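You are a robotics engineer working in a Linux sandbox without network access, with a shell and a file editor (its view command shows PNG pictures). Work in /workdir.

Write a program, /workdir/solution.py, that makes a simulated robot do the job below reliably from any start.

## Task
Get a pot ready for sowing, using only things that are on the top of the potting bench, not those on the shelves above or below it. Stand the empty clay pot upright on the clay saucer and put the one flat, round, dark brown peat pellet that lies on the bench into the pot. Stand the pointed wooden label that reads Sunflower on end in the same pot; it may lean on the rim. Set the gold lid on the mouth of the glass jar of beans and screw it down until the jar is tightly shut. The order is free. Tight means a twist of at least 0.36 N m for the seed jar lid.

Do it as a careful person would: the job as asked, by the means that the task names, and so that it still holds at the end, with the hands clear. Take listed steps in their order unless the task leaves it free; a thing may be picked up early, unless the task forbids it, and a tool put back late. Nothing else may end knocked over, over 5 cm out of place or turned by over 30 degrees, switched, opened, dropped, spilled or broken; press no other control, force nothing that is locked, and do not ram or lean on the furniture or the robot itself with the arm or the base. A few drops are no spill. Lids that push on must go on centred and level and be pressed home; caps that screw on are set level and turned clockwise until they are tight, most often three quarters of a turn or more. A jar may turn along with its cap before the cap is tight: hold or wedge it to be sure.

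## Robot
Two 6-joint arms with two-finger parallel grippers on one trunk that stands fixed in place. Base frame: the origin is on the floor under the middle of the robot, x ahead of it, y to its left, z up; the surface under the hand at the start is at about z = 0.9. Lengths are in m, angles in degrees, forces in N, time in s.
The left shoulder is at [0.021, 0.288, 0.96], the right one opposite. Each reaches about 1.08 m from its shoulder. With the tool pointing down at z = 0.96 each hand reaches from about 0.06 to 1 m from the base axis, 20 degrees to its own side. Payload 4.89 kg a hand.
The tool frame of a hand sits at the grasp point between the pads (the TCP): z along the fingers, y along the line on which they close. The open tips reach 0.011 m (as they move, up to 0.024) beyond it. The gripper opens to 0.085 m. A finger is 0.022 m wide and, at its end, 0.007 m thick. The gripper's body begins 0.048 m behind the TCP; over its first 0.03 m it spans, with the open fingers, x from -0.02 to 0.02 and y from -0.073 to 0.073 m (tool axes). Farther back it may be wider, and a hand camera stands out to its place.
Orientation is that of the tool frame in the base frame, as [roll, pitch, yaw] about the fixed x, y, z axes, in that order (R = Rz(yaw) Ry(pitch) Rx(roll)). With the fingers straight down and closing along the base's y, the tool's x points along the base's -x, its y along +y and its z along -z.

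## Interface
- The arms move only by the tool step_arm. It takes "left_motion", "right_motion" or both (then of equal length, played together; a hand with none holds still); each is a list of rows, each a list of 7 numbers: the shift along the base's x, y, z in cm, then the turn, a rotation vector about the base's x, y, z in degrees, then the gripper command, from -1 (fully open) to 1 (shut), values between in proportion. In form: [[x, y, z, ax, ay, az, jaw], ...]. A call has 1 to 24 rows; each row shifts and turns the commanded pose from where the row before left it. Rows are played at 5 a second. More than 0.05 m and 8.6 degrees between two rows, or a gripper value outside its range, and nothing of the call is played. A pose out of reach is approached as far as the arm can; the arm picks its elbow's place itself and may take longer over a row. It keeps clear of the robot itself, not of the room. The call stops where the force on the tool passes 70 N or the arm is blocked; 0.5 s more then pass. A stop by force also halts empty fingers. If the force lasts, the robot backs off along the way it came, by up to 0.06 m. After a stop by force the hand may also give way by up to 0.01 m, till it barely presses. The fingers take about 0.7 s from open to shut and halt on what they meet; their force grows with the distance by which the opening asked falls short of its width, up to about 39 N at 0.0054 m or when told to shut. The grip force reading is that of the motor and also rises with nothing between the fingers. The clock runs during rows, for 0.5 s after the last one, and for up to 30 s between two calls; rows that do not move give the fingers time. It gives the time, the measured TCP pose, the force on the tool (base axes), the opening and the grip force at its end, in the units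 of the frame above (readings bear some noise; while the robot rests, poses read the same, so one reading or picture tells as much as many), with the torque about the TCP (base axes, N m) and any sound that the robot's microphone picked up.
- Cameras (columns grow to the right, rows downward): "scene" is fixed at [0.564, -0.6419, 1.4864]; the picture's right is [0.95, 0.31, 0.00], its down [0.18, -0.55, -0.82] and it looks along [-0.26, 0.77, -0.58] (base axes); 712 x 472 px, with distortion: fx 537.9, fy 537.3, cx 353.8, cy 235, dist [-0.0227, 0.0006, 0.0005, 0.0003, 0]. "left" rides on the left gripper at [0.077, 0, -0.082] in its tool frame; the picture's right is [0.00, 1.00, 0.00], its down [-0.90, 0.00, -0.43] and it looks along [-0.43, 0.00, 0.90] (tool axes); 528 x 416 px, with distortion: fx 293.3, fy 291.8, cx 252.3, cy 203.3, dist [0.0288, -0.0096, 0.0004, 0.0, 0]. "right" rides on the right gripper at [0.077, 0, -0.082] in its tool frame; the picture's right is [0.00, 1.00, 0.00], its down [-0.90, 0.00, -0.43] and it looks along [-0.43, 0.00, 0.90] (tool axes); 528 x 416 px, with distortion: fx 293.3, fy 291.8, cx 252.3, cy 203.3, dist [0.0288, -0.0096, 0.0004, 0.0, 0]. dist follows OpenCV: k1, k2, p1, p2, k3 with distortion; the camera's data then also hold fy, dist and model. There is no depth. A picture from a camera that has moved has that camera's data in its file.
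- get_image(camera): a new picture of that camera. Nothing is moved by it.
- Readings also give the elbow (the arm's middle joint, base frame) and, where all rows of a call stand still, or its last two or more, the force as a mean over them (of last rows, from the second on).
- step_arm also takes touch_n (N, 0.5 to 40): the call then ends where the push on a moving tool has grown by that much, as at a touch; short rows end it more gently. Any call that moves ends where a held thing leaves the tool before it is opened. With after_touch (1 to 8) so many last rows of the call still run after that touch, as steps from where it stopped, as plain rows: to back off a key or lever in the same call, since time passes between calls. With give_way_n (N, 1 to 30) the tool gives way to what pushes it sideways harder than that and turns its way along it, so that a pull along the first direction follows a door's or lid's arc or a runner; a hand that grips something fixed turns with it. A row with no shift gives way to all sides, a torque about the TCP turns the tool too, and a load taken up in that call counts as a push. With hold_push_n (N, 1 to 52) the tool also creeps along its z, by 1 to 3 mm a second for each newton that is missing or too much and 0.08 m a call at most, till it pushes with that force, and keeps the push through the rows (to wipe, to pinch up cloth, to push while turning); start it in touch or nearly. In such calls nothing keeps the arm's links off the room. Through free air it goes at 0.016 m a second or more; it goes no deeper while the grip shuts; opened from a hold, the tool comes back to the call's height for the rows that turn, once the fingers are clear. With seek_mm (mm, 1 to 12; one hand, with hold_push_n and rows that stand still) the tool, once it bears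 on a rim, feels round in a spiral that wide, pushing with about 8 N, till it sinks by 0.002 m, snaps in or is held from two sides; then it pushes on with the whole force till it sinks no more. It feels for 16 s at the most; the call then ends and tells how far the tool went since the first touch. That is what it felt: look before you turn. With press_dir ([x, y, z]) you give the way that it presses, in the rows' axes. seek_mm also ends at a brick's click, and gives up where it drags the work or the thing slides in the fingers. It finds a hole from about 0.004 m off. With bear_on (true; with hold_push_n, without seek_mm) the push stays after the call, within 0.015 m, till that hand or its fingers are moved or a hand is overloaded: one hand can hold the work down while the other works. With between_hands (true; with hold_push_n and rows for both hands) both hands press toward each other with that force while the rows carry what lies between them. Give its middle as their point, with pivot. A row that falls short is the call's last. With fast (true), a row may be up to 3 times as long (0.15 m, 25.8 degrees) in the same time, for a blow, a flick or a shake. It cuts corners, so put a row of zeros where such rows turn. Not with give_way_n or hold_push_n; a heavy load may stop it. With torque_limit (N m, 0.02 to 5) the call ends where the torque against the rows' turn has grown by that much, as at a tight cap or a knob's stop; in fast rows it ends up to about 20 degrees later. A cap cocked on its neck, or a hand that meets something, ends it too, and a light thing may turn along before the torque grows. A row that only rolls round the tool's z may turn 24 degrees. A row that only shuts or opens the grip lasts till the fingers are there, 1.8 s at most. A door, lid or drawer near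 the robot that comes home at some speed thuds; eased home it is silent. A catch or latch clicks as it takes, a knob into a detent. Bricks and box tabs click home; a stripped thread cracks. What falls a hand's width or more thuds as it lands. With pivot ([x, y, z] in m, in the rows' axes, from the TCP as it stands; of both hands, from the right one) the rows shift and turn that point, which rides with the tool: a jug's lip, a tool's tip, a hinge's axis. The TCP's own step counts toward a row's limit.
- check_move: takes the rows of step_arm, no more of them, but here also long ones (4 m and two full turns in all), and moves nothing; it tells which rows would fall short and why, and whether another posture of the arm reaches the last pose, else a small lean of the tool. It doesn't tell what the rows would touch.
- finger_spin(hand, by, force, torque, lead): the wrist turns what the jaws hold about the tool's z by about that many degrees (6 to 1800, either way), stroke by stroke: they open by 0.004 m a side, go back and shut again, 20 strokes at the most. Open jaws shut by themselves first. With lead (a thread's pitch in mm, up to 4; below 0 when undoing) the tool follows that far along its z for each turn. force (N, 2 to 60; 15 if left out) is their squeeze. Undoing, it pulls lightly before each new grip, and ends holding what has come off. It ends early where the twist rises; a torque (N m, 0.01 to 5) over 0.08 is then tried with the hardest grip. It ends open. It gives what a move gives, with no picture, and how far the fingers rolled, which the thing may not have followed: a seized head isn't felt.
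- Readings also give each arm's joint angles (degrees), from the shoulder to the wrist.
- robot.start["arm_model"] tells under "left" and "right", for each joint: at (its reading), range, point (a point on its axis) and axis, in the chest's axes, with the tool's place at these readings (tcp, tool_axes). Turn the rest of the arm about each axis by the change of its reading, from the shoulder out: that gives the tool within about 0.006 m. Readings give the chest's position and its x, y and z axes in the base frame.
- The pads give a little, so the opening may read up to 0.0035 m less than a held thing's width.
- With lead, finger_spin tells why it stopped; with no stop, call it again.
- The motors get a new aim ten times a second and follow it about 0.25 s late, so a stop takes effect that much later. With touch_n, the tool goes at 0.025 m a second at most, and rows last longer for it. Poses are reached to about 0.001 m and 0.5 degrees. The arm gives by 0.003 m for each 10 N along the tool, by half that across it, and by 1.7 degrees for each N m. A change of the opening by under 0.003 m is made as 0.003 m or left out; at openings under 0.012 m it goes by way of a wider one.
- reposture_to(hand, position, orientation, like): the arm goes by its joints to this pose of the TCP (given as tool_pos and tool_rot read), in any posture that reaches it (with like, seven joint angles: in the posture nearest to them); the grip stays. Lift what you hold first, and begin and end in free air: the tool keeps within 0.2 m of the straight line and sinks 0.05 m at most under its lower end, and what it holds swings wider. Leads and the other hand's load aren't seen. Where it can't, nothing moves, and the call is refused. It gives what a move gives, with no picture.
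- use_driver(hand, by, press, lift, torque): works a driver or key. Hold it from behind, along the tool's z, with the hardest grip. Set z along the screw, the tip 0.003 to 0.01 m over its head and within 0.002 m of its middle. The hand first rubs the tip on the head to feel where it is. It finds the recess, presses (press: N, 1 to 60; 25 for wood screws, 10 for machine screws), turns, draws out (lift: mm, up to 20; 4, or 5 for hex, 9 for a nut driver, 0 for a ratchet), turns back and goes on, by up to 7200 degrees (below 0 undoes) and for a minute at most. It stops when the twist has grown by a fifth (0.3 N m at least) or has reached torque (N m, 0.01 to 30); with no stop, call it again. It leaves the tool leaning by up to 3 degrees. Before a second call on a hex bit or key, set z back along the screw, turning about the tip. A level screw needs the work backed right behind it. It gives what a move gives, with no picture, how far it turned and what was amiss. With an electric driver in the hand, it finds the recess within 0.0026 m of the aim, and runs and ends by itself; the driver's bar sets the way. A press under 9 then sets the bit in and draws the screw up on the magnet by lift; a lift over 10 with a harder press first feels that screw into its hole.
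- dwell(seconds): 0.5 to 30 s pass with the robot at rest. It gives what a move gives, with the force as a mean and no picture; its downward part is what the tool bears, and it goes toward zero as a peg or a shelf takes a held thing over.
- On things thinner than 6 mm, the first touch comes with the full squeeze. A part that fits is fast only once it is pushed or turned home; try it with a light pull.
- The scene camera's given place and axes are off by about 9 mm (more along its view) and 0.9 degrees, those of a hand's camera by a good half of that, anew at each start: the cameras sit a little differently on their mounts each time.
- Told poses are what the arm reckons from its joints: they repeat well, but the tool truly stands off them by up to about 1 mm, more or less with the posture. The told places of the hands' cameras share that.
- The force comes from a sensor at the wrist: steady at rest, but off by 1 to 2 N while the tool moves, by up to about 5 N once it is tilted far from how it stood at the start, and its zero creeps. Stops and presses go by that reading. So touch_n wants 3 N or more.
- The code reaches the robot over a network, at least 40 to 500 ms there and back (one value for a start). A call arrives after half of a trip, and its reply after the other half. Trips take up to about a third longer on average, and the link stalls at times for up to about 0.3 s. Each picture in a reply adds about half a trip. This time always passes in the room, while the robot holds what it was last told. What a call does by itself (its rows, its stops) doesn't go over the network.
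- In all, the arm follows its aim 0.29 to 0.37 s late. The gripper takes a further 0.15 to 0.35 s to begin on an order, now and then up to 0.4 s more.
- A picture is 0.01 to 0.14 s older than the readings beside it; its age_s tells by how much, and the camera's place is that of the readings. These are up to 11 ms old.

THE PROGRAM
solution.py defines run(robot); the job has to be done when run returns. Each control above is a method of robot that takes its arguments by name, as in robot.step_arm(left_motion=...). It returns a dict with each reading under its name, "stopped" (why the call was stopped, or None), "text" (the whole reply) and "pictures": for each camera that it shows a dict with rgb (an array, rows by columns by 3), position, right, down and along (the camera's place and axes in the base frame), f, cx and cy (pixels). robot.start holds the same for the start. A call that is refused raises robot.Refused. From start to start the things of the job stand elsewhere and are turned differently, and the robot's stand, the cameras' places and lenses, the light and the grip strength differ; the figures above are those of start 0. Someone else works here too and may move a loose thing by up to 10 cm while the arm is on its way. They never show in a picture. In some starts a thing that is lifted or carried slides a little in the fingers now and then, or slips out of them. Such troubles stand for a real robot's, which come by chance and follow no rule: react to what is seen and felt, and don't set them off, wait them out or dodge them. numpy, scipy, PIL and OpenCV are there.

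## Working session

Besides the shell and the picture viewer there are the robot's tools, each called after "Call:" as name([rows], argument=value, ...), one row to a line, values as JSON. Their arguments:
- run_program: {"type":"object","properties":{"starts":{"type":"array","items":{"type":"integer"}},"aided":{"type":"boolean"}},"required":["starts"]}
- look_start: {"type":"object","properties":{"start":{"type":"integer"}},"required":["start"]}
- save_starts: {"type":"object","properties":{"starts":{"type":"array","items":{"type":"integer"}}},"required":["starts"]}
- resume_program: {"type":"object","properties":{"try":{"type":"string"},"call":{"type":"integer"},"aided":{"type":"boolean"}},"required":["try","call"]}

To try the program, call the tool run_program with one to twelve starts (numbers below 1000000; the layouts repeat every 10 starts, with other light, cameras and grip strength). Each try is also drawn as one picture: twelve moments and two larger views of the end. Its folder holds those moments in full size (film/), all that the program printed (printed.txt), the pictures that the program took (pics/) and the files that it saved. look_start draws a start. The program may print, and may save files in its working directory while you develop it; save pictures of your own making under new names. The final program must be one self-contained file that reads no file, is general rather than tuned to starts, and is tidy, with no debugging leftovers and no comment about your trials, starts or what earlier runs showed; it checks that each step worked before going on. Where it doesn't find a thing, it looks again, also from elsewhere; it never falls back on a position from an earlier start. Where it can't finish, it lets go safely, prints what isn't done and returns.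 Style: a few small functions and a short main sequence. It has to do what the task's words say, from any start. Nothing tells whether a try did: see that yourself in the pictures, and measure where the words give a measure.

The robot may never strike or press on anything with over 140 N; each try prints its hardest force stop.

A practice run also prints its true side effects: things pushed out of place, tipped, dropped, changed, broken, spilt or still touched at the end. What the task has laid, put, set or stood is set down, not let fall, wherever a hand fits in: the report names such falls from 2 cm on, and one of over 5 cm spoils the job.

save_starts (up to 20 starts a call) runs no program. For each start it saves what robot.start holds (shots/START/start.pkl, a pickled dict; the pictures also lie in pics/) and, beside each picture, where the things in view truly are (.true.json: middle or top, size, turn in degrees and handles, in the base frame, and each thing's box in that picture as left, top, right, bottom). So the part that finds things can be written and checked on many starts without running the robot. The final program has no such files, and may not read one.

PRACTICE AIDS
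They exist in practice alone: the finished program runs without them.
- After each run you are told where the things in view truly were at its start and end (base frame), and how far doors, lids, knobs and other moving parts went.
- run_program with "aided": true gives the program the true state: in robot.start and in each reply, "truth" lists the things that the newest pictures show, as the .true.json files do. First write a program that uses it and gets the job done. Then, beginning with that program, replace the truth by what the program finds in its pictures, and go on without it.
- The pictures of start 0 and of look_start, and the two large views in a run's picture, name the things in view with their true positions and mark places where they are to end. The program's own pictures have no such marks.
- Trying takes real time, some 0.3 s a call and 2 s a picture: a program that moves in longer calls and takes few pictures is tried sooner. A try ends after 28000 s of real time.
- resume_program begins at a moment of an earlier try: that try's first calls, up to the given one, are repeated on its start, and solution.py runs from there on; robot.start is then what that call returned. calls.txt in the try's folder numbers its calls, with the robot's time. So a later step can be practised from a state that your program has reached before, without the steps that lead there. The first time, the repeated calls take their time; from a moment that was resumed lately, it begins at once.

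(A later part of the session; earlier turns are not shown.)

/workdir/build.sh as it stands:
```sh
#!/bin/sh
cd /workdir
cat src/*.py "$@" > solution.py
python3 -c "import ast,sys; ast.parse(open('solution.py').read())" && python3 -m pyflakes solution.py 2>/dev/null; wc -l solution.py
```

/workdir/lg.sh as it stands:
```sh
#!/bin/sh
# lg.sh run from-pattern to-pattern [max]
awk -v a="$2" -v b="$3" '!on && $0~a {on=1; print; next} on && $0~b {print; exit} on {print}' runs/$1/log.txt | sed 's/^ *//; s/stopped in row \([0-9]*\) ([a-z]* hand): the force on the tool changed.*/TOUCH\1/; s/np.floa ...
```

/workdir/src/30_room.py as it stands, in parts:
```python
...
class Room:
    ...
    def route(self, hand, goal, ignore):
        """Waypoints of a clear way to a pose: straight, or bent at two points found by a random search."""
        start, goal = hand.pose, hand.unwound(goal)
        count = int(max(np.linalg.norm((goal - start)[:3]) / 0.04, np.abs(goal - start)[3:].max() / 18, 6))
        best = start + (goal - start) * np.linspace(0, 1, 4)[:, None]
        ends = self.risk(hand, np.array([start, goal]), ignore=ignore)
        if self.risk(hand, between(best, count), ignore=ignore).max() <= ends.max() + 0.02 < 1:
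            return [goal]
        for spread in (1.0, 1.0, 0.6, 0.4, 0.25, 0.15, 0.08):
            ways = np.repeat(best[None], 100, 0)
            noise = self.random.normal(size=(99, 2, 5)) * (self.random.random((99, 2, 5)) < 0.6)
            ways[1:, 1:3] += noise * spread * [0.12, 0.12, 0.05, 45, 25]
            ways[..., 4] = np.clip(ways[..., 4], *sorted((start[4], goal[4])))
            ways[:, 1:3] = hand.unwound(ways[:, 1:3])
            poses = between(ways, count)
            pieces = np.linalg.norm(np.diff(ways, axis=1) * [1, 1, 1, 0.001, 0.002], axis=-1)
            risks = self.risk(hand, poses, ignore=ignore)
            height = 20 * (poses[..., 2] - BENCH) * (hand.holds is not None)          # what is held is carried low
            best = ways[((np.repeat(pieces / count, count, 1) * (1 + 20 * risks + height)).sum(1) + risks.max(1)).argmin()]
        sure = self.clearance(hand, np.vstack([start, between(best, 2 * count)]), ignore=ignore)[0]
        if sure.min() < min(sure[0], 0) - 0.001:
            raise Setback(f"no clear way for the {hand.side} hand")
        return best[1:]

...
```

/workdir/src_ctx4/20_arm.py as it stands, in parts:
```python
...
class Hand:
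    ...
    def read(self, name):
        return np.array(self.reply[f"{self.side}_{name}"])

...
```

```bash
cd /workdir; cat src/40_handle.py src/45_pot.py
```

```text
# ---------------------------------------------------------------- taking and leaving

def grasps_of(name, place):
    """Poses at which the fingers lie round a thing; a label is taken by its edges, with its point towards the camera."""
    point = place[:3] + GRIPS[name].height * UP
    if name == "label":
        return poses_at(point - LABEL_GRIP * heading(place[3]), place[3] + 180 + np.arange(-14, 15, 2))
    return poses_at(point, YAWS)


def grasp_costs(room, hand, name, place=None, ignore=(), other=None):
    place = room.places[name] if place is None else place
    grasps = grasps_of(name, place)
    ways = np.stack([grasps, at_height(grasps, (grasps[0, 2] + HOVER) / 2), at_height(grasps, HOVER)])
    costs = room.risk(hand, ways, ignore=(name, *RESTS_ON.get(name, ()), *ignore), opening=GRIPS[name].opening, other=other).max(0)
    return grasps, costs + (name == "label") * np.abs(wrap(grasps[:, 3] - place[3] - 180)) / 25


def better_hand(room, name):
    """The hand that has more room to take a thing and to bring it to the saucer."""
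    over = poses_at(at_height(room.places["saucer"], HOVER), YAWS)
    hands = (room.right, room.left)
    costs = [grasp_costs(room, hand, name, ignore=("arm",))[1].min() + room.risk(hand, over, ignore=("arm",)).min() + 0.5 * (hand is room.left) for hand in hands]
    hand = hands[room.choose(np.array(costs), f"take the {name}")]
    room.park(room.other(hand))
    return hand


def close_on(room, hand, name, depth=0.0):
    """Shut the fingers round a thing, which they must then feel; they may first go down by a further depth."""
    grip = GRIPS[name]
    if depth and hand.feel(shifted(hand.pose, -depth * UP), 0.003):
        raise Setback(f"the fingers do not get far enough down round the {name}")
    hand.grip(grip.narrowest - 0.005)
    hand.holds, hand.load, hand.origin = name, shifted(grip.balls, -depth * UP), hand.pose
    room.places.pop(name, None)
    check_hold(hand)


def check_hold(hand):
    if not hand.grips():
        raise Setback(f"the {hand.holds} is not in the hand")


def reach_for(room, hand, name, yaw=None):
    """Bring the open fingers round a thing, looking at it again on the way down."""
    hand.grip(OPEN)
    foot = room.places[name][2]
    for z in (HOVER, min(foot + GRIPS[name].height + 0.04, HOVER)):
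        locate(room, hand, name, FROM_ABOVE if foot > BENCH else FROM_BEHIND, z)
    grasps, costs = grasp_costs(room, hand, name)
    grasp = grasps[room.choose(costs + awkwardness(room, hand, grasps, name), f"take the {name}")]
    grasp[3] = grasp[3] if yaw is None else yaw
    hand.grip(GRIPS[name].opening)
    room.go(hand, shifted(grasp, 0.028 * UP))
    if name == "label":                    # so thin that the fingertips have to brush the bench
        hand.glide(shifted(grasp, 0.005 * UP))
        hand.feel(shifted(grasp, -0.004 * UP), 0.001)
    elif hand.feel(grasp, 0.004):
        raise Setback(f"the fingers met something on their way to the {name}")


def lift(hand, height):
    hand.glide(shifted(hand.pose, height * UP), 0.008)
    check_hold(hand)


def release(room, hand, place, opening):
    hand.grip(opening)
    room.places[hand.holds] = np.array(place, float)
    hand.holds, hand.load = None, np.zeros((0, 4))


def withdraw(hand):
    """Back the empty fingers out of whatever they are round or in."""
    pose = hand.pose
    with suppress(Setback):
        if pose[4] > 20:
            hand.glide(shifted(pose, -0.07 * heading(pose[3]) + 0.004 * UP), 0.015)
        elif pose[2] < HOVER - 0.002:
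            hand.glide(at_height(pose, HOVER), 0.015)
    hand.grip(OPEN)


def let_go(room, hand):
    """After a setback: put back what the hand still holds, and leave it open and clear."""
    if hand.holds and hand.grips():
        with suppress(Setback):
            if gap(hand.pose, hand.origin) > 0.01:
                hand.glide(at_height(hand.pose, max(hand.pose[2], HOVER if hand.pose[4] < 20 else 1.09)), 0.008)
            room.go(hand, shifted(hand.origin, 0.022 * UP), ignore=RESTS_ON.get(hand.holds, ()))
        if hand.grips():
            hand.feel(at_height(hand.pose, hand.origin[2] - 0.005), 0.004)
    if hand.holds:
        room.lost |= {hand.holds}
        release(room, hand, [*hand.pose[:2], BENCH, 0.0], GRIPS[hand.holds].opening)
    elif hand.width > hand.asked_width + 0.002:
        hand.grip(min(hand.width + 0.02, OPEN))
    withdraw(hand)


# ---------------------------------------------------------------- the pot

def flats_yaw(room, hand):
    """The pot grips like a hexagon: turn the fingers round it until they lie on two opposite flats, and let go again."""
    for side in (1, -2, 0):
        close_on(room, hand, "pot")
        width, pose = hand.width, hand.pose
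        release(room, hand, [*pose[:2], pose[2] - GRIPS["pot"].height, 0.0], OPEN)
        if width < 0.0715 or not side:
            withdraw(hand)
            return pose[3]
        if side == 1:
            off_flat = np.copysign(30 - np.degrees(np.arccos(min(width / 0.08, 1.0))), hand.middle_yaw(pose) - pose[3])
        hand.glide(pose + [0, 0, 0, side * off_flat, 0])


def inside(top, z, radii):
    """Redness and brightness on level rings in the pot, from a sighting straight down into it."""
    points = at_height(top.place[:3], z) + np.multiply.outer(radii, heading(np.arange(0.0, 360.0, 3.0)))
    return top.view.sample(top.view.red, points), top.view.sample(top.view.light, points)


def floor_tone(top):
    """How red and bright the pot's floor is."""
    return np.median(sum(inside(top, POT_FLOOR + top_of("pellet"), (0.006, 0.011, 0.014))))


def check_stack(room, hand):
    """Check that the pot stands in the middle of the saucer: its rim shows from above, the saucer's from the side."""
    top = locate(room, hand, "pot", FROM_ABOVE)
    room.empty_floor = room.empty_floor or floor_tone(top)
    poses = poses_at(at_height(top.place, HOVER + 0.01), YAWS, ahead=-0.02)
    for _ in range(3):
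        k = room.choose(room.risk(hand, poses) + awkwardness(room, hand, poses, "pot"), "look at the saucer")
        room.go(hand, poses[k])
        view = look(room, hand)
        view.hide(body("pot", top.place))
        saucer = Sighting(view, "saucer", [*top.place[:2], BENCH, 0.0])
        if saucer.fit > 0.6 and saucer.seen > 0.2 and gap(saucer.place, top.place) < 0.009:
            room.places["saucer"] = saucer.place
            room.settled |= {"pot", "saucer"}
            return
        poses = poses[np.abs(wrap(poses[:, 3] - poses[k, 3])) > 45]
    raise Setback("the pot does not stand in the middle of the saucer")


def stand_pot(room):
    hand = better_hand(room, "pot")
    reach_for(room, hand, "pot")
    yaws, height = flats_yaw(room, hand) + np.arange(0, 360, 60), GRIPS["pot"].height - POT_DEPTH
    grasps = poses_at(room.places["pot"][:3] + height * UP, yaws)
    costs = room.risk(hand, grasps, ignore=("pot",)) + awkwardness(room, hand, grasps, "pot")
    reach_for(room, hand, "pot", yaws[room.choose(costs, "take the pot")])
    close_on(room, hand, "pot", POT_DEPTH)
    lift(hand, 0.028)
    over = poses_at(at_height(room.places["saucer"], hand.pose[2]), YAWS)
    yaws = YAWS[room.risk(hand, over, ignore=("saucer",)) < 5]
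    saucer = locate(room, hand, "saucer", (0.0, 0.048), hand.pose[2], yaws if len(yaws) else YAWS).place
    goal = np.r_[saucer[:2], POT_FOOT + height, hand.pose[3], 0.0]
    room.go(hand, at_height(goal, hand.pose[2]), ignore=("saucer",))
    touched = hand.feel(shifted(goal, -0.008 * UP))
    check_hold(hand)
    if not touched:
        raise Setback("the pot did not come to rest")
    release(room, hand, [*hand.pose[:2], POT_FOOT, 0.0], OPEN)
    withdraw(hand)
    check_stack(room, hand)


def look_into_pot(room, hand, z=HOVER):
    """A sighting straight down into the pot, which has to be still on the saucer."""
    top = locate(room, hand, "pot", FROM_ABOVE, z)
    if gap(top.place, room.places["saucer"]) > 0.012:
        room.settled -= {"pot", "saucer"}
        raise Setback("the pot is no longer where it was stood")
    return top


def check_contents(room, hand, name):
    """Check that the pellet darkens the pot's floor, or that the pale label runs from its middle to one side only."""
    room.lost |= {name}
    if name == "pellet":
        there = floor_tone(look_into_pot(room, hand)) < room.empty_floor - 0.3
    else:
        red, light = inside(look_into_pot(room, hand, HOVER + 0.03), POT_FOOT + top_of("pot"), (0.022, 0.03))
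        there = all(0.05 < share < 0.18 for share in np.mean((red < 0.2) & (light > -1.0), axis=1))
    if not there:
        raise Setback(f"the {name} is not in the pot")
    room.lost -= {name}
    room.settled |= {name}


def drop_pellet(room):
    hand = better_hand(room, "pellet")
    reach_for(room, hand, "pellet")
    close_on(room, hand, "pellet")
    lift(hand, 0.02)
    pot = look_into_pot(room, hand).place
    overs = poses_at(at_height(pot, HOVER), YAWS)
    costs = room.risk(hand, np.stack([overs, at_height(overs, IN_POT_Z)]), ignore=("pot", "saucer")).max(0)
    over = overs[room.choose(costs + awkwardness(room, hand, overs, "pot"), "put the pellet into the pot")]
    room.go(hand, over)
    hand.feel(at_height(over, IN_POT_Z), 0.004, 3.0)
    check_hold(hand)
    if hand.pose[2] > IN_POT_Z + 0.003:
        raise Setback("the pellet does not go into the pot")
    release(room, hand, [*pot[:2], POT_FLOOR, 0.0], 0.0445)
    hand.grip(0.03)                        # any wider, the fingers would draw the pot up with them
    withdraw(hand)
    check_contents(room, hand, "pellet")


def draw_label_clear(room, hand):
    """Pinch a label that lies too near other things with the corners of the leaning fingers, and draw it to a freer place."""
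    label, opening = locate(room, hand, "label").place, GRIPS["label"].opening
    pinches = np.array([[*label[:3] + along * heading(label[3]), label[3] + turn, tilt]
                        for along in (-0.045, 0.0, 0.032) for turn in (0, 180) for tilt in (-45, -30, 30, 45)])
    axes = tool_axes(pinches)
    pinches[:, :3] -= tip_reach(opening) * axes[..., 2] + 0.011 * np.sign(pinches[:, 4:]) * axes[..., 0]
    pulls, costs = 0.07 * heading(YAWS[::3]), []
    for pull in pulls:
        ways = np.stack([shifted(pinches, offset) for offset in (0.03 * UP, 0.0, pull / 2, pull, pull + 0.03 * UP)])
        free = min(room.from_things(body("label", label) + share * pull, ("label",)).min() for share in (0.25, 0.5, 0.75, 1.0))
        costs.append(room.risk(hand, ways, ignore=("label",), opening=opening).max(0) + np.abs(pinches[:, 4]) / 200
                     + grasp_costs(room, hand, "label", shifted(label, pull))[1].min() + np.clip(1 - free / 0.01, 0, 5))
    pull, pinch = divmod(room.choose(np.concatenate(costs), "draw the label clear"), len(pinches))
    hand.grip(opening)
    room.go(hand, shifted(pinches[pinch], 0.03 * UP))
    hand.feel(shifted(pinches[pinch], -0.004 * UP))
    hand.grip(0.0)
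    hand.glide(shifted(hand.pose, pulls[pull] + 0.002 * UP), 0.008)
    hand.grip(opening)
    hand.glide(shifted(hand.pose, 0.03 * UP))
    room.places["label"] = shifted(label, pulls[pull])


def take_label(room, hand):
    """Fingertips alone hold the thin label badly: lay its blunt end over the bench's edge, and take it deeper there."""
    reach_for(room, hand, "label")
    close_on(room, hand, "label")
    lift(hand, 0.008)
    spots = np.array([[room.front + 0.018 - LABEL_GRIP, y, hand.pose[2], 180.0, 0.0] for y in np.arange(-0.36, 0.37, 0.02)])
    costs = room.risk(hand, np.stack([spots, at_height(spots, HOVER)]), opening=GRIPS["label"].opening).max(0)
    costs += np.abs(spots[:, 1] - hand.pose[1]) / 2 + np.abs(hand.unwound(spots)[:, 3] - hand.pose[3]) / 1500
    spot = spots[room.choose(costs, "lay the label on the bench's edge")]
    room.go(hand, spot)
    laid = at_height(spot, BENCH + GRIPS["label"].height)
    hand.glide(laid, 0.004)
    release(room, hand, [spot[0] + LABEL_GRIP, spot[1], BENCH, 0.0], GRIPS["label"].opening)
    try:
        close_on(room, hand, "label", LABEL_DEPTH)
    except Setback:
        room.front -= 0.01 * (hand.pose[2] > laid[2] - 0.004)          # the fingers are still over the bench
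        raise
    lift(hand, LABEL_DEPTH + 0.015)


def stand_label(room):
    if min(grasp_costs(room, hand, "label", ignore=("arm",))[1].min() for hand in (room.left, room.right)) >= 10:
        room.park(room.left)
        draw_label_clear(room, room.right)
    hand = better_hand(room, "label")
    pot = look_into_pot(room, hand).place
    ends = poses_at(at_height(pot, POT_FLOOR + top_of("pellet")), YAWS, LABEL_TILT, -0.003)
    ends[:, :3] -= tool_axes(ends) @ LABEL_TIP
    ways = np.stack([shifted(ends, offset) for offset in (0.0, 0.075 * UP, -0.07 * heading(YAWS))])
    take_label(room, hand)
    costs = room.risk(hand, ways, ignore=("pot", "saucer", "pellet")).max(0) + (wrap(YAWS - hand.middle_yaw(pot)) / 200)**2
    end = ends[room.choose(costs + awkwardness(room, hand, ends, "pot"), "stand the label in the pot")]
    room.go(hand, shifted(end, 0.078 * UP))
    hand.feel(shifted(end, -0.004 * UP), 0.005, 3.0)
    if hand.pose[2] > end[2] + 0.03:
        check_hold(hand)
        raise Setback("the label does not go into the pot")
    release(room, hand, at_height(shifted([*pot[:3], 0.0], 0.03 * heading(end[3])), POT_FLOOR + top_of("pellet")), 0.04)
    withdraw(hand)
    check_contents(room, hand, "label")
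```

```bash
cd /workdir; cat src/50_jar.py src/90_main.py exp/debug.py
```

```text
# ---------------------------------------------------------------- the jar

def screwing_plans(room):
    """Ways to shut the jar: their cost, the hand that turns, its yaw at the start of a stroke, and the other hand's pose."""
    jar, plans = room.places["jar"], []
    turns = np.stack([poses_at(at_height(jar, z), YAWS) for z in (SEATED_Z - PITCH, HOVER)])
    looks = poses_at(at_height(jar, HOVER), YAWS, *FROM_ABOVE)
    holds = np.vstack([poses_at(at_height(jar, z), YAWS, tilt, -0.01) for tilt, z in JAR_HOLDS])
    ways = np.stack([shifted(holds, -back * heading(holds[:, 3])) for back in (0.0, 0.035, 0.07)])
    for turner in (room.left, room.right):
        holder = room.other(turner)
        costs = room.risk(holder, ways, ignore=("arm", "jar"), opening=OPEN).max(0) + 0.3 * (turner is room.right)
        costs += (wrap(holds[:, 3] - holder.middle_yaw(jar)) / 250)**2
        for k in np.argsort(costs)[:30]:
            held = holder.balls(holds[k], 0.058)
            risks = room.risk(turner, turns, ignore=("jar", "lid"), opening=0.068, other=held).max(0)
            strokes = np.max([np.roll(risks, back) for back in range(STROKE // 10 + 1)], axis=0)
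            besides = grasp_costs(room, turner, "lid", other=held)[1].min() + room.risk(turner, looks, other=held).min()
            plans.append((costs[k] + strokes.min() + besides, turner, YAWS[strokes.argmin()], holds[k]))
    return plans


def plan_screwing(room):
    plans = screwing_plans(room)
    return plans[room.choose(np.array([plan[0] for plan in plans]), "hold the jar")][1:]


def hold_jar(room, holder, hold):
    """Take the jar from the side while the other hand watches from above. Returns where the jar then stands."""
    watcher, planned = room.other(holder), room.places["jar"]
    looks = poses_at(at_height(planned, HOVER), YAWS, *FROM_ABOVE)
    costs = np.max([room.risk(watcher, looks, other=holder.balls(shifted(hold, -back * heading(hold[3])))) for back in (0.0, 0.07)], axis=0)
    post = looks[room.choose(costs + awkwardness(room, watcher, looks, "jar"), "watch the jar")]
    room.go(watcher, post)
    room.go(holder, shifted(hold, -0.07 * heading(hold[3])))
    sighting = notice(room, look(room, watcher), "jar")
    if not sighting or gap(sighting.place, planned) > 0.008:
        raise Setback("the jar is not where it was")
    if holder.feel(shifted(hold, sighting.place[:3] - planned[:3]), 0.005, 5.0):
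        raise Setback("the fingers met something on their way round the jar")
    if not 0.054 < holder.grip(0.048) < 0.063:
        raise Setback("the jar is not in the hand")
    held = Sighting(look(room, watcher), "jar", sighting.place)
    if held.fit > 0.7 and held.seen > 0.3 and gap(held.place, sighting.place) < 0.004:
        room.places["jar"] = held.place
    return room.places["jar"]


def seat_lid(hand, seat):
    """Lower the lid over the jar's mouth, feeling round for it if the lid comes to lie on the rim."""
    hand.feel(shifted(seat, -0.005 * UP), 0.001)
    if hand.pose[2] > SEATED_Z + 0.003 and hand.grips():
        hand.play(np.zeros((5, 6)), hold_push_n=8, seek_mm=5)
    check_hold(hand)
    if abs(hand.pose[2] - SEATED_Z) > 0.003:
        raise Setback("the lid does not sit on the jar")
    hand.grip(0.068)
    hand.glide(at_height(hand.pose, SEATED_Z))


def stroke(hand, idle_force, idle_torque):
    """Grip the lid, turn it clockwise by one stroke or until it is tight, and turn the open fingers back. Returns the twist."""
    hand.grip(0.0)
    turned = twist = 0.0
    while turned < STROKE and twist < TIGHT:
        step = min(STROKE - turned, np.clip((TIGHT - twist) / 0.04, 2.0, 12.0))
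        aside = 0.0002 * (hand.read("contact_force") - idle_force)[:2]          # giving way finds the jar's axis
        hand.play([[*aside, -step / 360 * PITCH, 0, 0, 0], [0, 0, 0, 0, 0, -step], np.zeros(6), np.zeros(6)])
        turned, twist = turned + step, hand.read("ft_torque")[2] - idle_torque
    hand.grip(0.068)
    hand.play([[0, 0, 0, 0, 0, turned / 6]] * 6)
    return twist


def screw_down(room, hand, idle):
    """Turn the lid until it is tight. One that neither gets tight nor holds against a light pull stays in the hand."""
    twists = [0.0]
    while len(twists) < 10 and twists[-1] < TIGHT and min(twists[-2:]) < FIRM:
        twists.append(stroke(hand, *idle))
    if twists[-1] < FIRM:
        hand.grip(0.0)
        if not hand.feel(at_height(hand.pose, HOVER), force=6.0):
            raise Setback("the lid does not take hold on the jar")
    release(room, hand, at_height(room.places["jar"], SEATED_Z - GRIPS["lid"].height), 0.068)
    if twists[-1] < FIRM:
        raise Setback("the lid does not get tight")


def shut_jar(room):
    turner = plan_screwing(room)[0]
    room.park(room.other(turner))
    locate(room, turner, "jar", FROM_ABOVE)
    turner, yaw, hold = plan_screwing(room)
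    holder = room.other(turner)
    if gap(holder.pose, hold) < 0.15:
        room.park(holder)
    seat = np.r_[hold_jar(room, holder, hold)[:2], SEATED_Z, yaw, 0.0]
    reach_for(room, turner, "lid")
    close_on(room, turner, "lid")
    lift(turner, 0.02)
    room.go(turner, at_height(seat, HOVER))
    idle = turner.read("contact_force"), turner.read("ft_torque")[2]
    seat_lid(turner, seat)
    screw_down(room, turner, idle)
    withdraw(turner)
    holder.grip(OPEN)
    withdraw(holder)
    room.settled |= {"lid", "jar"}


def shut_jar_early(room):
    """Shut the jar first if the pot would be more in the way on the saucer than where it stands."""
    pot, costs = room.places["pot"], []
    for room.places["pot"] in (at_height(room.places["saucer"], POT_FOOT), pot):
        costs.append(min(plan[0] for plan in screwing_plans(room)))
    if costs[0] > costs[1] + 0.15:
        locate(room, better_hand(room, "pot"), "pot")
        shut_jar(room)


# ---------------------------------------------------------------- the job

# The thing that each step puts in its place, the step, what else it needs, and what has to be in place before it.
STEPS = (
    ("lid", shut_jar_early, ("jar", "pot", "saucer"), ()),
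    ("pot", stand_pot, ("saucer",), ()),
    ("pellet", drop_pellet, ("pot",), ("pot",)),
    ("lid", shut_jar, ("jar",), ()),
    ("label", stand_label, ("pot",), ("pot", "pellet")),
)


def prepare(room, names):
    """Find the things that are missing, be it in the pot, and see that both cameras are calibrated."""
    for name in room.lost.intersection(names, ("pellet", "label")):
        room.places[name] = at_height(room.places["pot"], POT_FLOOR)
        with suppress(Setback):
            room.park(room.left)
            check_contents(room, room.right, name)
    if room.lost.intersection(names):
        search(room, sorted(room.lost))
    for name in room.lost.intersection(names):
        raise Setback(f"the {name} was not found")
    for hand, targets in ((room.left, ("lid", "saucer", "pellet")), (room.right, ("label", "saucer", "pellet"))):
        if not hand.calibrated:
            calibrate(room, hand, targets)


def attempt(room, name, step, needs):
    """Do one step, and leave both hands empty and clear if it goes wrong."""
    try:
        prepare(room, (name, *needs))
        if name not in room.settled:
            step(room)
    except (Setback, room.robot.Refused) as setback:
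        print(f"Setback: {setback}")
        room.setbacks += 1
        for hand in sorted((room.left, room.right), key=lambda hand: hand.pose[4]):
            with suppress(room.robot.Refused):
                let_go(room, hand)


def run(robot):
    room = Room(robot)
    for name, step, needs, after in STEPS * 4:
        for _ in range(2):
            if name not in room.settled and room.settled.issuperset(after):
                attempt(room, name, step, needs)
    for hand in (room.left, room.right):
        with suppress(Setback, robot.Refused):
            room.park(hand)
    undone = sorted({name for name, *_ in STEPS} - room.settled)
    print(f"Not in place: {', '.join(undone)}." if undone else "Done.")


# ---- development only
import pickle, time, traceback
_N = {'clay pot': 'pot', 'clay saucer': 'saucer', 'peat pellet': 'pellet', 'plant label': 'label', 'seed jar': 'jar', 'seed jar lid': 'lid'}
_T, _LOG, _SHOTS, _ST = {}, [], [], {'n': 0, 'depth': 0, 'room': None}
np.set_printoptions(precision=4, suppress=True, linewidth=220)
def _log(*a): _LOG.append('  ' * _ST['depth'] + ' '.join(str(v) for v in a))
def _truth(r):
    for t in r.get('truth', []):
        if t['name'] in _N and 0.8 < t['centre'][2] < 1.3 and abs(t['centre'][1]) < 0.65:
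            n = _N[t['name']]; new = (*t['centre'][:2], t['foot_top_z'][0], t['yaw'], t['tilt'])
            if n in _T and new != _T[n]: _log('   *', n, new)
            _T[n] = new
class _Proxy:
    def __init__(s, robot): s.r, s.start, s.Refused = robot, robot.start, robot.Refused; _truth(robot.start)
    def step_arm(s, **k):
        r = s.r.step_arm(**k); _ST['n'] += 1
        side = 'left' if 'left_motion' in k else 'right'; rows = k[side + '_motion']
        extra = [l[:150] for l in r['text'].split('\n') if 'heard' in l or 'since the first' in l or 'short' in l]
        h = Hand(s, side); h.reply = r
        c = _ST.get(side); c = (np.array(s.start[side + '_tool_pos']) if c is None else c) + np.sum(rows, 0)[:3] / 100
        dev = (1000 * (h.pose[:3] - c)).round(1); _ST[side] = h.pose[:3] if r['stopped'] or len(k) > 2 else c
        _log(f"#{_ST['n']} t{r['t']:.0f} {side[0]} n{len(rows)}", {a: b for a, b in k.items() if 'motion' not in a} or '', h.pose[:3], h.pose[3:].round(1), 'w', r[side + '_grip_width'], 'F', r[side + '_contact_force'], 'Tz', r[side + '_ft_torque'][2], (r['stopped'] or '')[:130], *extra)
        _truth(r); return r
    def check_move(s, **k):
        r = s.r.check_move(**k); _ST['n'] += 1
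        if 'short' in r['text']: _log(f"#{_ST['n']} CHECK", r['text'][-200:])
        return r
    def get_image(s, **k):
        r = s.r.get_image(**k); _ST['n'] += 1; _log(f"#{_ST['n']} image {len(_SHOTS)}"); _truth(r)
        h = getattr(_ST['room'], k['camera']); p = dict(r['pictures'][h.side]); p['rgb'] = cv2.imencode('.png', p['rgb'])[1]
        _SHOTS.append(dict(side=h.side, pos=h.read('tool_pos'), rot=h.read('tool_rot'), width=h.width, load=h.load, other=(lambda o: (o.read('tool_pos'), o.read('tool_rot'), o.width))(_ST['room'].other(h)), mount=h.mount, pic=p, truth=dict(_T), places=dict(_ST['room'].places), tag=_ST.get('tag')))
        return r
def _trace(name):
    f = globals()[name]
    def g(*a, **k):
        _log('>', name, *[v for v in a if isinstance(v, (str, tuple, list))]); _ST['depth'] += 1; old = _ST.get('tag'); _ST['tag'] = name + ':' + ','.join(v for v in a if isinstance(v, str))
        try:
            out = f(*a, **k)
            if isinstance(out, Sighting):
                t = _T.get(out.name)
                _log('= seen', out.name, out.place, f'fit {out.fit:.2f} seen {out.seen:.2f}', 'err', None if t is None else (1000 * (out.place[:2] - t[:2])).round(1))
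            elif name in ("stroke", "plan_screwing", "flats_yaw"): _log('=', out)
            elif name == 'search': _log('=', a[0].front, a[0].places)
            elif name == 'calibrate': _log('=', a[1].mount)
            return out
        except Setback as e:
            _log('! Setback', e); raise
        finally: _ST['depth'] -= 1; _ST['tag'] = old
    globals()[name] = g
for _n in 'search notice locate calibrate reach_for close_on release let_go flats_yaw check_stack check_contents take_label draw_label_clear stroke look_into_pot stand_pot drop_pellet stand_label plan_screwing hold_jar seat_lid screw_down shut_jar'.split():
    if _n in globals(): _trace(_n)
STEPS = tuple((s[0], globals()[[n for n in ('shut_jar_early', 'shut_jar', 'stand_pot', 'drop_pellet', 'stand_label') if n == s[1].__name__][0]], *s[2:]) for s in STEPS)
_init = Room.__init__
def _init2(s, robot): _init(s, robot); _ST['room'] = s
Room.__init__ = _init2
_run = run
def run(robot):
    t0 = time.time()
    try: _run(_Proxy(robot))
    except Exception: print(traceback.format_exc()[-900:])
    finally:
        open('log.txt', 'w').write('\n'.join(_LOG)); pickle.dump(_SHOTS, open('shots.pkl', 'wb'))
        print('calls', _ST['n'], 'pics', len(_SHOTS), 'real', round(time.time() - t0), 'cpu', round(time.process_time()))
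```

```bash
cd /workdir; grep -n "Setback" runs/021_start37/log.txt | head; W=170 ./lg.sh 021_start37 "> stand_pot" "> drop_pellet" 110
```

```text
465:    ! Setback stopped in row 9 (right hand): the held thing left the tool; the commanded pose is now the measured one
466:  ! Setback stopped in row 9 (right hand): the held thing left the tool; the commanded pose is now the measured one
482:  ! Setback the label is not in the pot
> stand_pot
> reach_for pot
> locate pot (0.0, 0.0)
#89 t97 r n4 [0.4781 0.0116 1.0228] [20.2 0.] w 0.0853 F [0.3, -0.2, -0.3] Tz 0.0 
* pot (0.514, 0.07, 0.9, 159.0, 0)
#90 image 22
> notice pot
#92 t100 r n10 [0.4919 -0.0033 1.1029] [-49.7 -0.3] w 0.0853 F [0.3, -0.2, -0.7] Tz 0.0 
#93 image 23
> notice pot
= seen pot [0.5136 0.0695 0.9 0.] fit 1.00 seen 1.00 err [-0.4 -0.5]
#95 t102 r n3 [0.5146 0.069 1.0219] [-49.6 -0.2] w 0.0853 F [0.1, -0.6, 0.2] Tz 0.01 
#96 image 24
> notice pot
= seen pot [0.5134 0.0692 0.9 0.] fit 1.00 seen 0.83 err [-0.6 -0.8]
= seen pot [0.5134 0.0692 0.9 0.] fit 1.00 seen 0.83 err [-0.6 -0.8]
> locate pot (0.0, 0.0)
#98 t104 r n1 [0.5145 0.0693 1.0066] [-49.6 -0.3] w 0.0853 F [0.2, 0.1, 0.4] Tz 0.01 
#99 image 25
> notice pot
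= seen pot [0.5133 0.0692 0.9 0.] fit 1.00 seen 0.73 err [-0.7 -0.8]
= seen pot [0.5133 0.0692 0.9 0.] fit 1.00 seen 0.73 err [-0.7 -0.8]
#101 t105 r n1 [0.5138 0.0691 0.9945] [-49.6 -0.3] w 0.0853 F [0.6, 0.1, 0.1] Tz 0.0 
#102 t108 r n8 {'touch_n': 4.0} [0.5143 0.0691 0.9666] [-49.6 -0.3] w 0.0853 F [0.3, 0.1, 0.0] Tz 0.01 
> flats_yaw
> close_on pot
#103 t109 r n1 [0.5143 0.0691 0.9666] [-49.6 -0.3] w 0.08 F [0.2, 0.1, 0.3] Tz 0.01 
> release [(0.5143), (0.0691), (0.9006000000000001), 0.0]
#104 t110 r n1 [0.5143 0.0691 0.9666] [-49.6 -0.3] w 0.0853 F [0.2, 0.1, -0.1] Tz 0.01 
#106 t112 r n5 [0.5153 0.069 0.9667] [-19.4 -0.3] w 0.0853 F [0.4, -0.1, 0.0] Tz 0.0 
> close_on pot
#107 t113 r n1 [0.5153 0.069 0.9668] [-19.3 -0.3] w 0.0695 F [0.5, -0.1, 0.1] Tz 0.0 
> release [(0.5153), (0.069), (0.9008), 0.0]
#108 t115 r n1 [0.5153 0.069 0.9668] [-19.3 -0.3] w 0.0848 F [0.4, 0.0, -0.2] Tz 0.01 
#110 t117 r n4 [0.5164 0.0693 1.0227] [-19.3 -0.3] w 0.0848 F [0.2, -0.1, -0.6] Tz -0.01 
= -19.299476403085222
> reach_for pot
> locate pot (-12.0, 0.058)
#112 t118 r n2 [0.5705 0.0497 1.0227] [-19.8 -11.9] w 0.0848 F [0.5, -0.9, 0.2] Tz -0.01 
#113 image 26
> notice pot
= seen pot [0.5138 0.0693 0.9008 0.] fit 1.00 seen 1.00 err [-0.2 -0.7]
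= seen pot [0.5138 0.0693 0.9008 0.] fit 1.00 seen 1.00 err [-0.2 -0.7]
> locate pot (-12.0, 0.058)
#115 t120 r n1 [0.5695 0.0497 1.0069] [-19.8 -11.8] w 0.0848 F [0.4, -1.2, 0.3] Tz -0.01 
#116 image 27
> notice pot
= seen pot [0.514 0.0692 0.9008 0.] fit 1.00 seen 1.00 err [0. -0.8]
= seen pot [0.514 0.0692 0.9008 0.] fit 1.00 seen 1.00 err [0. -0.8]
#118 t122 r n2 [0.5151 0.0695 0.9947] [-18.9 0.1] w 0.0848 F [0.6, -0.3, -0.5] Tz 0.01 
#119 t124 r n8 {'touch_n': 4.0} [0.5148 0.0696 0.9667] [-18.9 -0.] w 0.0848 F [0.6, 0.1, 0.0] Tz 0.01 
> close_on pot
#120 t127 r n11 {'touch_n': 4.0} [0.5161 0.0697 0.9351] [-18.9 -0.] w 0.0848 F [0.2, -0.2, 0.0] Tz 0.01 
#121 t128 r n1 [0.516 0.0698 0.9391] [-18.9 0.1] w 0.0752 F [-1.6, -0.3, 8.8] Tz 0.02 
* pot (0.514, 0.071, 0.9, 161.0, 0)
#123 t130 r n5 [0.5164 0.0699 0.9676] [-18.9 -0.] w 0.0735 F [0.4, -0.3, -2.5] Tz 0.0 
* pot (0.514, 0.071, 0.927, 161.0, 0)
> locate saucer (0.0, 0.048)
#125 t132 r n8 [0.6639 -0.0313 0.9676] [0. 0.] w 0.0735 F [0.1, 0.4, -1.5] Tz 0.01 
* pot (0.661, -0.032, 0.927, 180.0, 0)
#126 image 28
* pot (0.662, -0.032, 0.927, 180.0, 0)
> notice saucer
= seen saucer [0.6198 -0.0304 0.9 0.] fit 1.00 seen 0.72 err [-0.2 -0.4]
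= seen saucer [0.6198 -0.0304 0.9 0.] fit 1.00 seen 0.72 err [-0.2 -0.4]
#128 t134 r n2 [0.6207 -0.0307 0.9683] [0. 0.1] w 0.0735 F [0.9, 0.0, -1.7] Tz 0.0 
* pot (0.618, -0.031, 0.928, 180.0, 0)
#129 t138 r n19 {'touch_n': 4.0} [0.621 -0.0306 0.9453] [-0. 0.1] w 0.0735 F [0.3, 0.2, 0.6] Tz 0.03 TOUCH15
* pot (0.619, -0.031, 0.905, 180.0, 0)
> release [(0.621), (-0.0306), 0.905, 0.0]
#130 t139 r n1 [0.621 -0.0307 0.9453] [-0. 0.1] w 0.0853 F [0.0, 0.0, 0.3] Tz 0.02 
#132 t141 r n6 [0.621 -0.0305 1.0219] [0. 0.1] w 0.0853 F [0.3, 0.2, -0.4] Tz -0.01 
> check_stack
> locate pot (-12.0, 0.058)
#134 t142 r n3 [0.6777 -0.0404 1.0223] [-9.7 -12.2] w 0.0853 F [0.2, -0.6, 0.2] Tz -0.01 
#135 image 29
> notice pot
= seen pot [0.6188 -0.0312 0.905 0.] fit 1.00 seen 1.00 err [-0.2 -0.2]
= seen pot [0.6188 -0.0312 0.905 0.] fit 1.00 seen 1.00 err [-0.2 -0.2]
#137 t144 r n1 [0.6509 -0.041 1.0236] [-13. -6.4] w 0.0853 F [0.6, -0.5, -0.2] Tz 0.0 
#139 t145 r n1 [0.6239 -0.0324 1.0225] [-15.2 -1.9] w 0.0853 F [0.6, -0.1, 0.1] Tz 0.0 
#141 t146 r n1 [0.5986 -0.0274 1.0319] [-9.9 -0.3] w 0.0853 F [1.0, -0.1, -0.3] Tz 0.0 
#142 image 30
> drop_pellet
```

```bash
cd /workdir; sed -n 425,560p runs/021_start37/log.txt | sed 's/^ *//; s/np.float64//g; s/  */ /g' | cut -c1-150 | grep -v "> notice\|= seen"
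```

```text
> locate pot (-12.0, 0.058)
#295 t331 r n7 [0.6437 0.0456 1.0093] [35. 2.] w 0.0853 F [0.0, -0.2, -0.5] Tz 0.01 
#297 t332 r n1 [0.656 0.0185 1.0121] [36.2 -3.4] w 0.0853 F [0.3, -0.1, -0.4] Tz 0.0 
#299 t333 r n2 [0.6619 0.0051 1.0231] [ 40.1 -12.4] w 0.0853 F [0.6, 0.0, -0.6] Tz -0.03 
#300 image 41
> take_label
> reach_for label
> locate label (0.0, 0.0)
#302 t336 r n6 [ 0.4882 -0.1525 1.0229] [40.2 -0.1] w 0.0853 F [0.7, 0.1, -0.2] Tz 0.0 
#303 image 42
> locate label (0.0, 0.0)
#305 t337 r n2 [ 0.4921 -0.1533 0.9642] [40.2 -0.4] w 0.0853 F [0.4, -0.2, 0.0] Tz 0.01 
#306 image 43
#308 t341 r n10 [ 0.5097 -0.1629 1.1023] [-30. -0.1] w 0.0853 F [0.2, -0.1, -0.6] Tz 0.0 
#309 image 44
#311 t343 r n4 [ 0.4911 -0.1526 0.9643] [-29.9 -0.1] w 0.0853 F [0.0, -0.1, 0.4] Tz 0.01 
#312 image 45
#313 t345 r n1 [ 0.4915 -0.1527 0.9642] [-29.9 -0.1] w 0.0304 F [0.2, -0.1, 0.2] Tz 0.01 
#315 t349 r n14 [ 0.5057 -0.1149 0.9517] [71.6 -0.4] w 0.0304 F [0.3, -0.2, -0.1] Tz 0.01 
#317 t350 r n1 [ 0.5055 -0.1149 0.9283] [71.5 -0.4] w 0.0304 F [0.4, -0.2, 0.1] Tz 0.01 
#318 t352 r n10 {'touch_n': 4.0} [ 0.5059 -0.1147 0.9234] [71.5 -0.3] w 0.0304 F [0.4, 0.0, 0.7] Tz 0.01 stopped in row 9 (right hand): the force on t
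> close_on label
#319 t353 r n1 [ 0.5059 -0.1147 0.9239] [71.4 -0.3] w 0.0181 F [0.8, -0.1, 2.1] Tz 0.0 
#321 t355 r n2 [ 0.5059 -0.1145 0.9318] [71.5 -0.4] w 0.0181 F [0.3, 0.0, -0.8] Tz -0.01 
* label (0.494, -0.152, 0.908, 71.0, 0)
#323 t357 r n15 [ 0.3855 -0.1182 0.9319] [132.8 -0.2] w 0.0088 F [0.6, 0.0, 0.0] Tz 0.01 stopped in row 9 (right hand): the held thing left the tool; 
* label (0.437, -0.152, 0.9, 116.0, 0)
! Setback stopped in row 9 (right hand): the held thing left the tool; the commanded pose is now the measured one
! Setback stopped in row 9 (right hand): the held thing left the tool; the commanded pose is now the measured one
> let_go
> release [(0.3855), (-0.1182), 0.9, 0.0]
#324 t358 r n1 [ 0.3856 -0.1183 0.9318] [132.9 -0.1] w 0.03 F [0.8, 0.2, 0.0] Tz 0.01 
#326 t361 r n7 [ 0.3856 -0.1183 1.0221] [132.9 -0.2] w 0.03 F [0.2, 0.0, -0.8] Tz 0.0 
#327 t362 r n1 [ 0.3856 -0.1183 1.0221] [132.9 -0.2] w 0.0853 F [0.3, -0.2, -0.7] Tz 0.0 
> let_go
> check_contents label
> look_into_pot
> locate pot (-12.0, 0.058)
#329 t365 r n5 [ 0.5671 -0.0032 1.0521] [149.9 -11.8] w 0.0848 F [0.3, 0.9, -0.5] Tz -0.03 
#330 image 46
! Setback the label is not in the pot
> search ['label']
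#332 t370 r n21 [ 0.3377 -0.3995 1.1596] [-0.1 0.3] w 0.0848 F [0.2, 0.4, 0.1] Tz 0.01 
#334 t372 l n3 [0.3801 0.3196 1.1693] [ 0.1 -0.3] w 0.0853 F [-0.5, 0.5, -0.2] Tz 0.0 
#335 image 47
#337 t375 l n4 [0.5389 0.3003 1.1706] [ 0.1 -0.1] w 0.0853 F [-1.2, 0.1, -0.4] Tz 0.0 
#338 image 48
#340 t379 l n6 [0.54 0.0412 1.1704] [ 0.1 -0.2] w 0.0853 F [0.3, 0.5, 0.0] Tz -0.03 
#341 image 49
#343 t383 l n4 [0.3807 0.0399 1.1699] [ 0.1 -0.2] w 0.0853 F [-0.5, 0.4, -0.3] Tz 0.0 
#344 image 50
= 0.31600000000000006 {'jar': array([0.6515, 0.1663, 0.9 , 0. ]), 'saucer': array([ 0.6193, -0.0306, 0.9 , 0. ]), 'pot': array([ 0.6171, -0.0315, 0.90
> stand_label
#346 t386 l n9 [0.3409 0.3995 1.1599] [ 0.1 -0.1] w 0.0853 F [-0.1, 0.2, -0.4] Tz -0.02 
> look_into_pot
> locate pot (-12.0, 0.058)
#348 t389 r n5 [ 0.4506 -0.2694 1.1034] [-10.7 0.2] w 0.0848 F [0.5, -0.2, -0.4] Tz 0.0 
#350 t391 r n5 [ 0.5949 -0.1256 1.0274] [-11.6 -6.8] w 0.0853 F [0.3, -0.9, -0.3] Tz -0.01 
#352 t392 r n3 [ 0.6699 -0.0512 1.022 ] [-19.8 -12. ] w 0.0848 F [0.5, -1.3, 0.5] Tz -0.01 
#353 image 51
> take_label
> reach_for label
> locate label (0.0, 0.0)
#355 t396 r n6 [ 0.4366 -0.1512 1.0217] [-29.9 0. ] w 0.0848 F [0.0, 0.1, -0.3] Tz 0.01 
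#356 image 52
> locate label (0.0, 0.0)
#358 t397 r n2 [ 0.4356 -0.1531 0.9636] [-29.9 -0. ] w 0.0848 F [0.3, 0.0, 0.2] Tz 0.01 
#359 image 53
#360 t399 r n1 [ 0.4357 -0.1531 0.9639] [-29.9 0.1] w 0.0304 F [0.6, -0.1, 0.2] Tz 0.01 
#362 t404 r n20 [ 0.4177 -0.1172 0.9515] [115.5 -0.1] w 0.0304 F [0.6, -0.2, -0.3] Tz 0.0 
#364 t405 r n1 [ 0.418 -0.1173 0.9284] [115.4 -0.1] w 0.0304 F [0.3, -0.1, 0.4] Tz 0.02 
#365 t408 r n10 {'touch_n': 4.0} [ 0.418 -0.1169 0.9231] [115.4 -0.1] w 0.0304 F [0.5, -0.3, 0.6] Tz 0.01 stopped in row 9 (right hand): the force on 
> close_on label
#366 t409 r n1 [ 0.4181 -0.117 0.924 ] [115.4 -0.1] w 0.0181 F [0.1, 0.1, 2.2] Tz 0.0 
* label (0.435, -0.153, 0.9, 115.0, 0)
#368 t410 r n2 [ 0.4178 -0.1173 0.9318] [115.4 -0.1] w 0.0181 F [0.2, -0.1, -0.4] Tz 0.0 
* label (0.435, -0.154, 0.908, 115.0, 0)
#370 t414 r n9 [ 0.293 -0.0999 0.9317] [180.1 0.2] w 0.0181 F [0.8, -0.1, 0.0] Tz 0.01 
* label (0.333, -0.1, 0.901, 180.0, 4)
#372 t415 r n3 [ 0.2928 -0.0998 0.9243] [180. 0.] w 0.0181 F [0.1, -0.4, 1.2] Tz 0.01 
* label (0.333, -0.1, 0.9, 180.0, 0)
> release [(0.3340000000000001), (-0.09999999999999976), 0.9, 0.0]
#373 t417 r n1 [ 0.293 -0.0998 0.9233] [180. 0.1] w 0.0304 F [0.4, -0.2, 0.4] Tz 0.01 
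> close_on label
#374 t419 r n6 {'touch_n': 4.0} [ 0.292 -0.0998 0.907 ] [180. 0.1] w 0.0304 F [0.4, 0.1, 0.4] Tz 0.01 
#375 t420 r n1 [ 0.292 -0.0997 0.9071] [180.1 -0. ] w 0.0176 F [0.3, 0.0, 0.3] Tz 0.01 
#377 t422 r n4 [ 0.2907 -0.0998 0.9382] [180. 0.1] w 0.0176 F [0.3, 0.1, -0.4] Tz 0.0 
* label (0.332, -0.1, 0.929, 180.0, 1)
#379 t426 r n14 [ 0.4605 -0.0637 0.926 ] [77.5 5.6] w 0.0176 F [0.2, -0.5, -0.2] Tz 0.01 
* label (0.453, -0.103, 0.902, 77.0, 10)
#381 t429 r n10 [ 0.6158 -0.0349 1.0766] [21.3 52.6] w 0.0176 F [-0.2, 2.7, -2.3] Tz -0.27 
* label (0.6, -0.042, 0.992, 21.0, 56)
#383 t430 r n3 [ 0.6403 -0.0273 1.0899] [ 9.9 70.1] w 0.0176 F [-0.2, 4.6, -3.1] Tz -0.59 
* label (0.636, -0.029, 0.995, 11.0, 74)
#384 t434 r n17 {'touch_n': 3.0} [ 0.6409 -0.0272 1.0145] [ 9.9 70.1] w 0.0176 F [-0.1, 5.2, -2.2] Tz -0.65 stopped in row 17 (right hand): the force 
* label (0.636, -0.029, 0.92, 11.0, 74)
> release
#385 t436 r n1 [ 0.6408 -0.0272 1.0146] [10. 70.1] w 0.0397 F [-0.2, 4.9, -2.4] Tz -0.62 
* label (0.632, -0.026, 0.917, 17.0, 50)
#387 t438 r n5 [ 0.572 -0.039 1.0189] [10. 70.3] w 0.0397 F [0.3, 4.8, -2.8] Tz -0.61 
#388 t439 r n1 [ 0.572 -0.039 1.0189] [ 9.9 70.2] w 0.0848 F [0.1, 4.8, -2.7] Tz -0.62 
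> check_contents label
> look_into_pot
> locate pot (-12.0, 0.058)
#390 t442 r n5 [ 0.5633 -0.0527 1.0387] [-16.8 48.1] w 0.0848 F [-0.1, 4.6, -2.1] Tz -0.49 
#392 t444 r n7 [ 0.5564 -0.0793 1.0478] [-55.3 13.8] w 0.0848 F [0.5, 1.5, -0.4] Tz -0.04 
#394 t446 r n7 [ 0.6088 -0.0892 1.0522] [-100.2 -12.1] w 0.0848 F [-0.3, -0.4, -0.4] Tz 0.01 
#395 image 54
```

```bash
cd /workdir; cp -r src src_ctx5; python3 - <<'E'
p='src/30_room.py'; s=open(p).read()
s=s.replace("""            ways[..., 4] = np.clip(ways[..., 4], *sorted((start[4], goal[4])))
""","""            ways[..., 2] = np.maximum(ways[..., 2], min(start[2], goal[2]))
            ways[..., 4] = np.clip(ways[..., 4], *sorted((start[4], goal[4])))
""")
open(p,'w').write(s)
E
./build.sh exp/debug.py
```

```text
1306 solution.py
```

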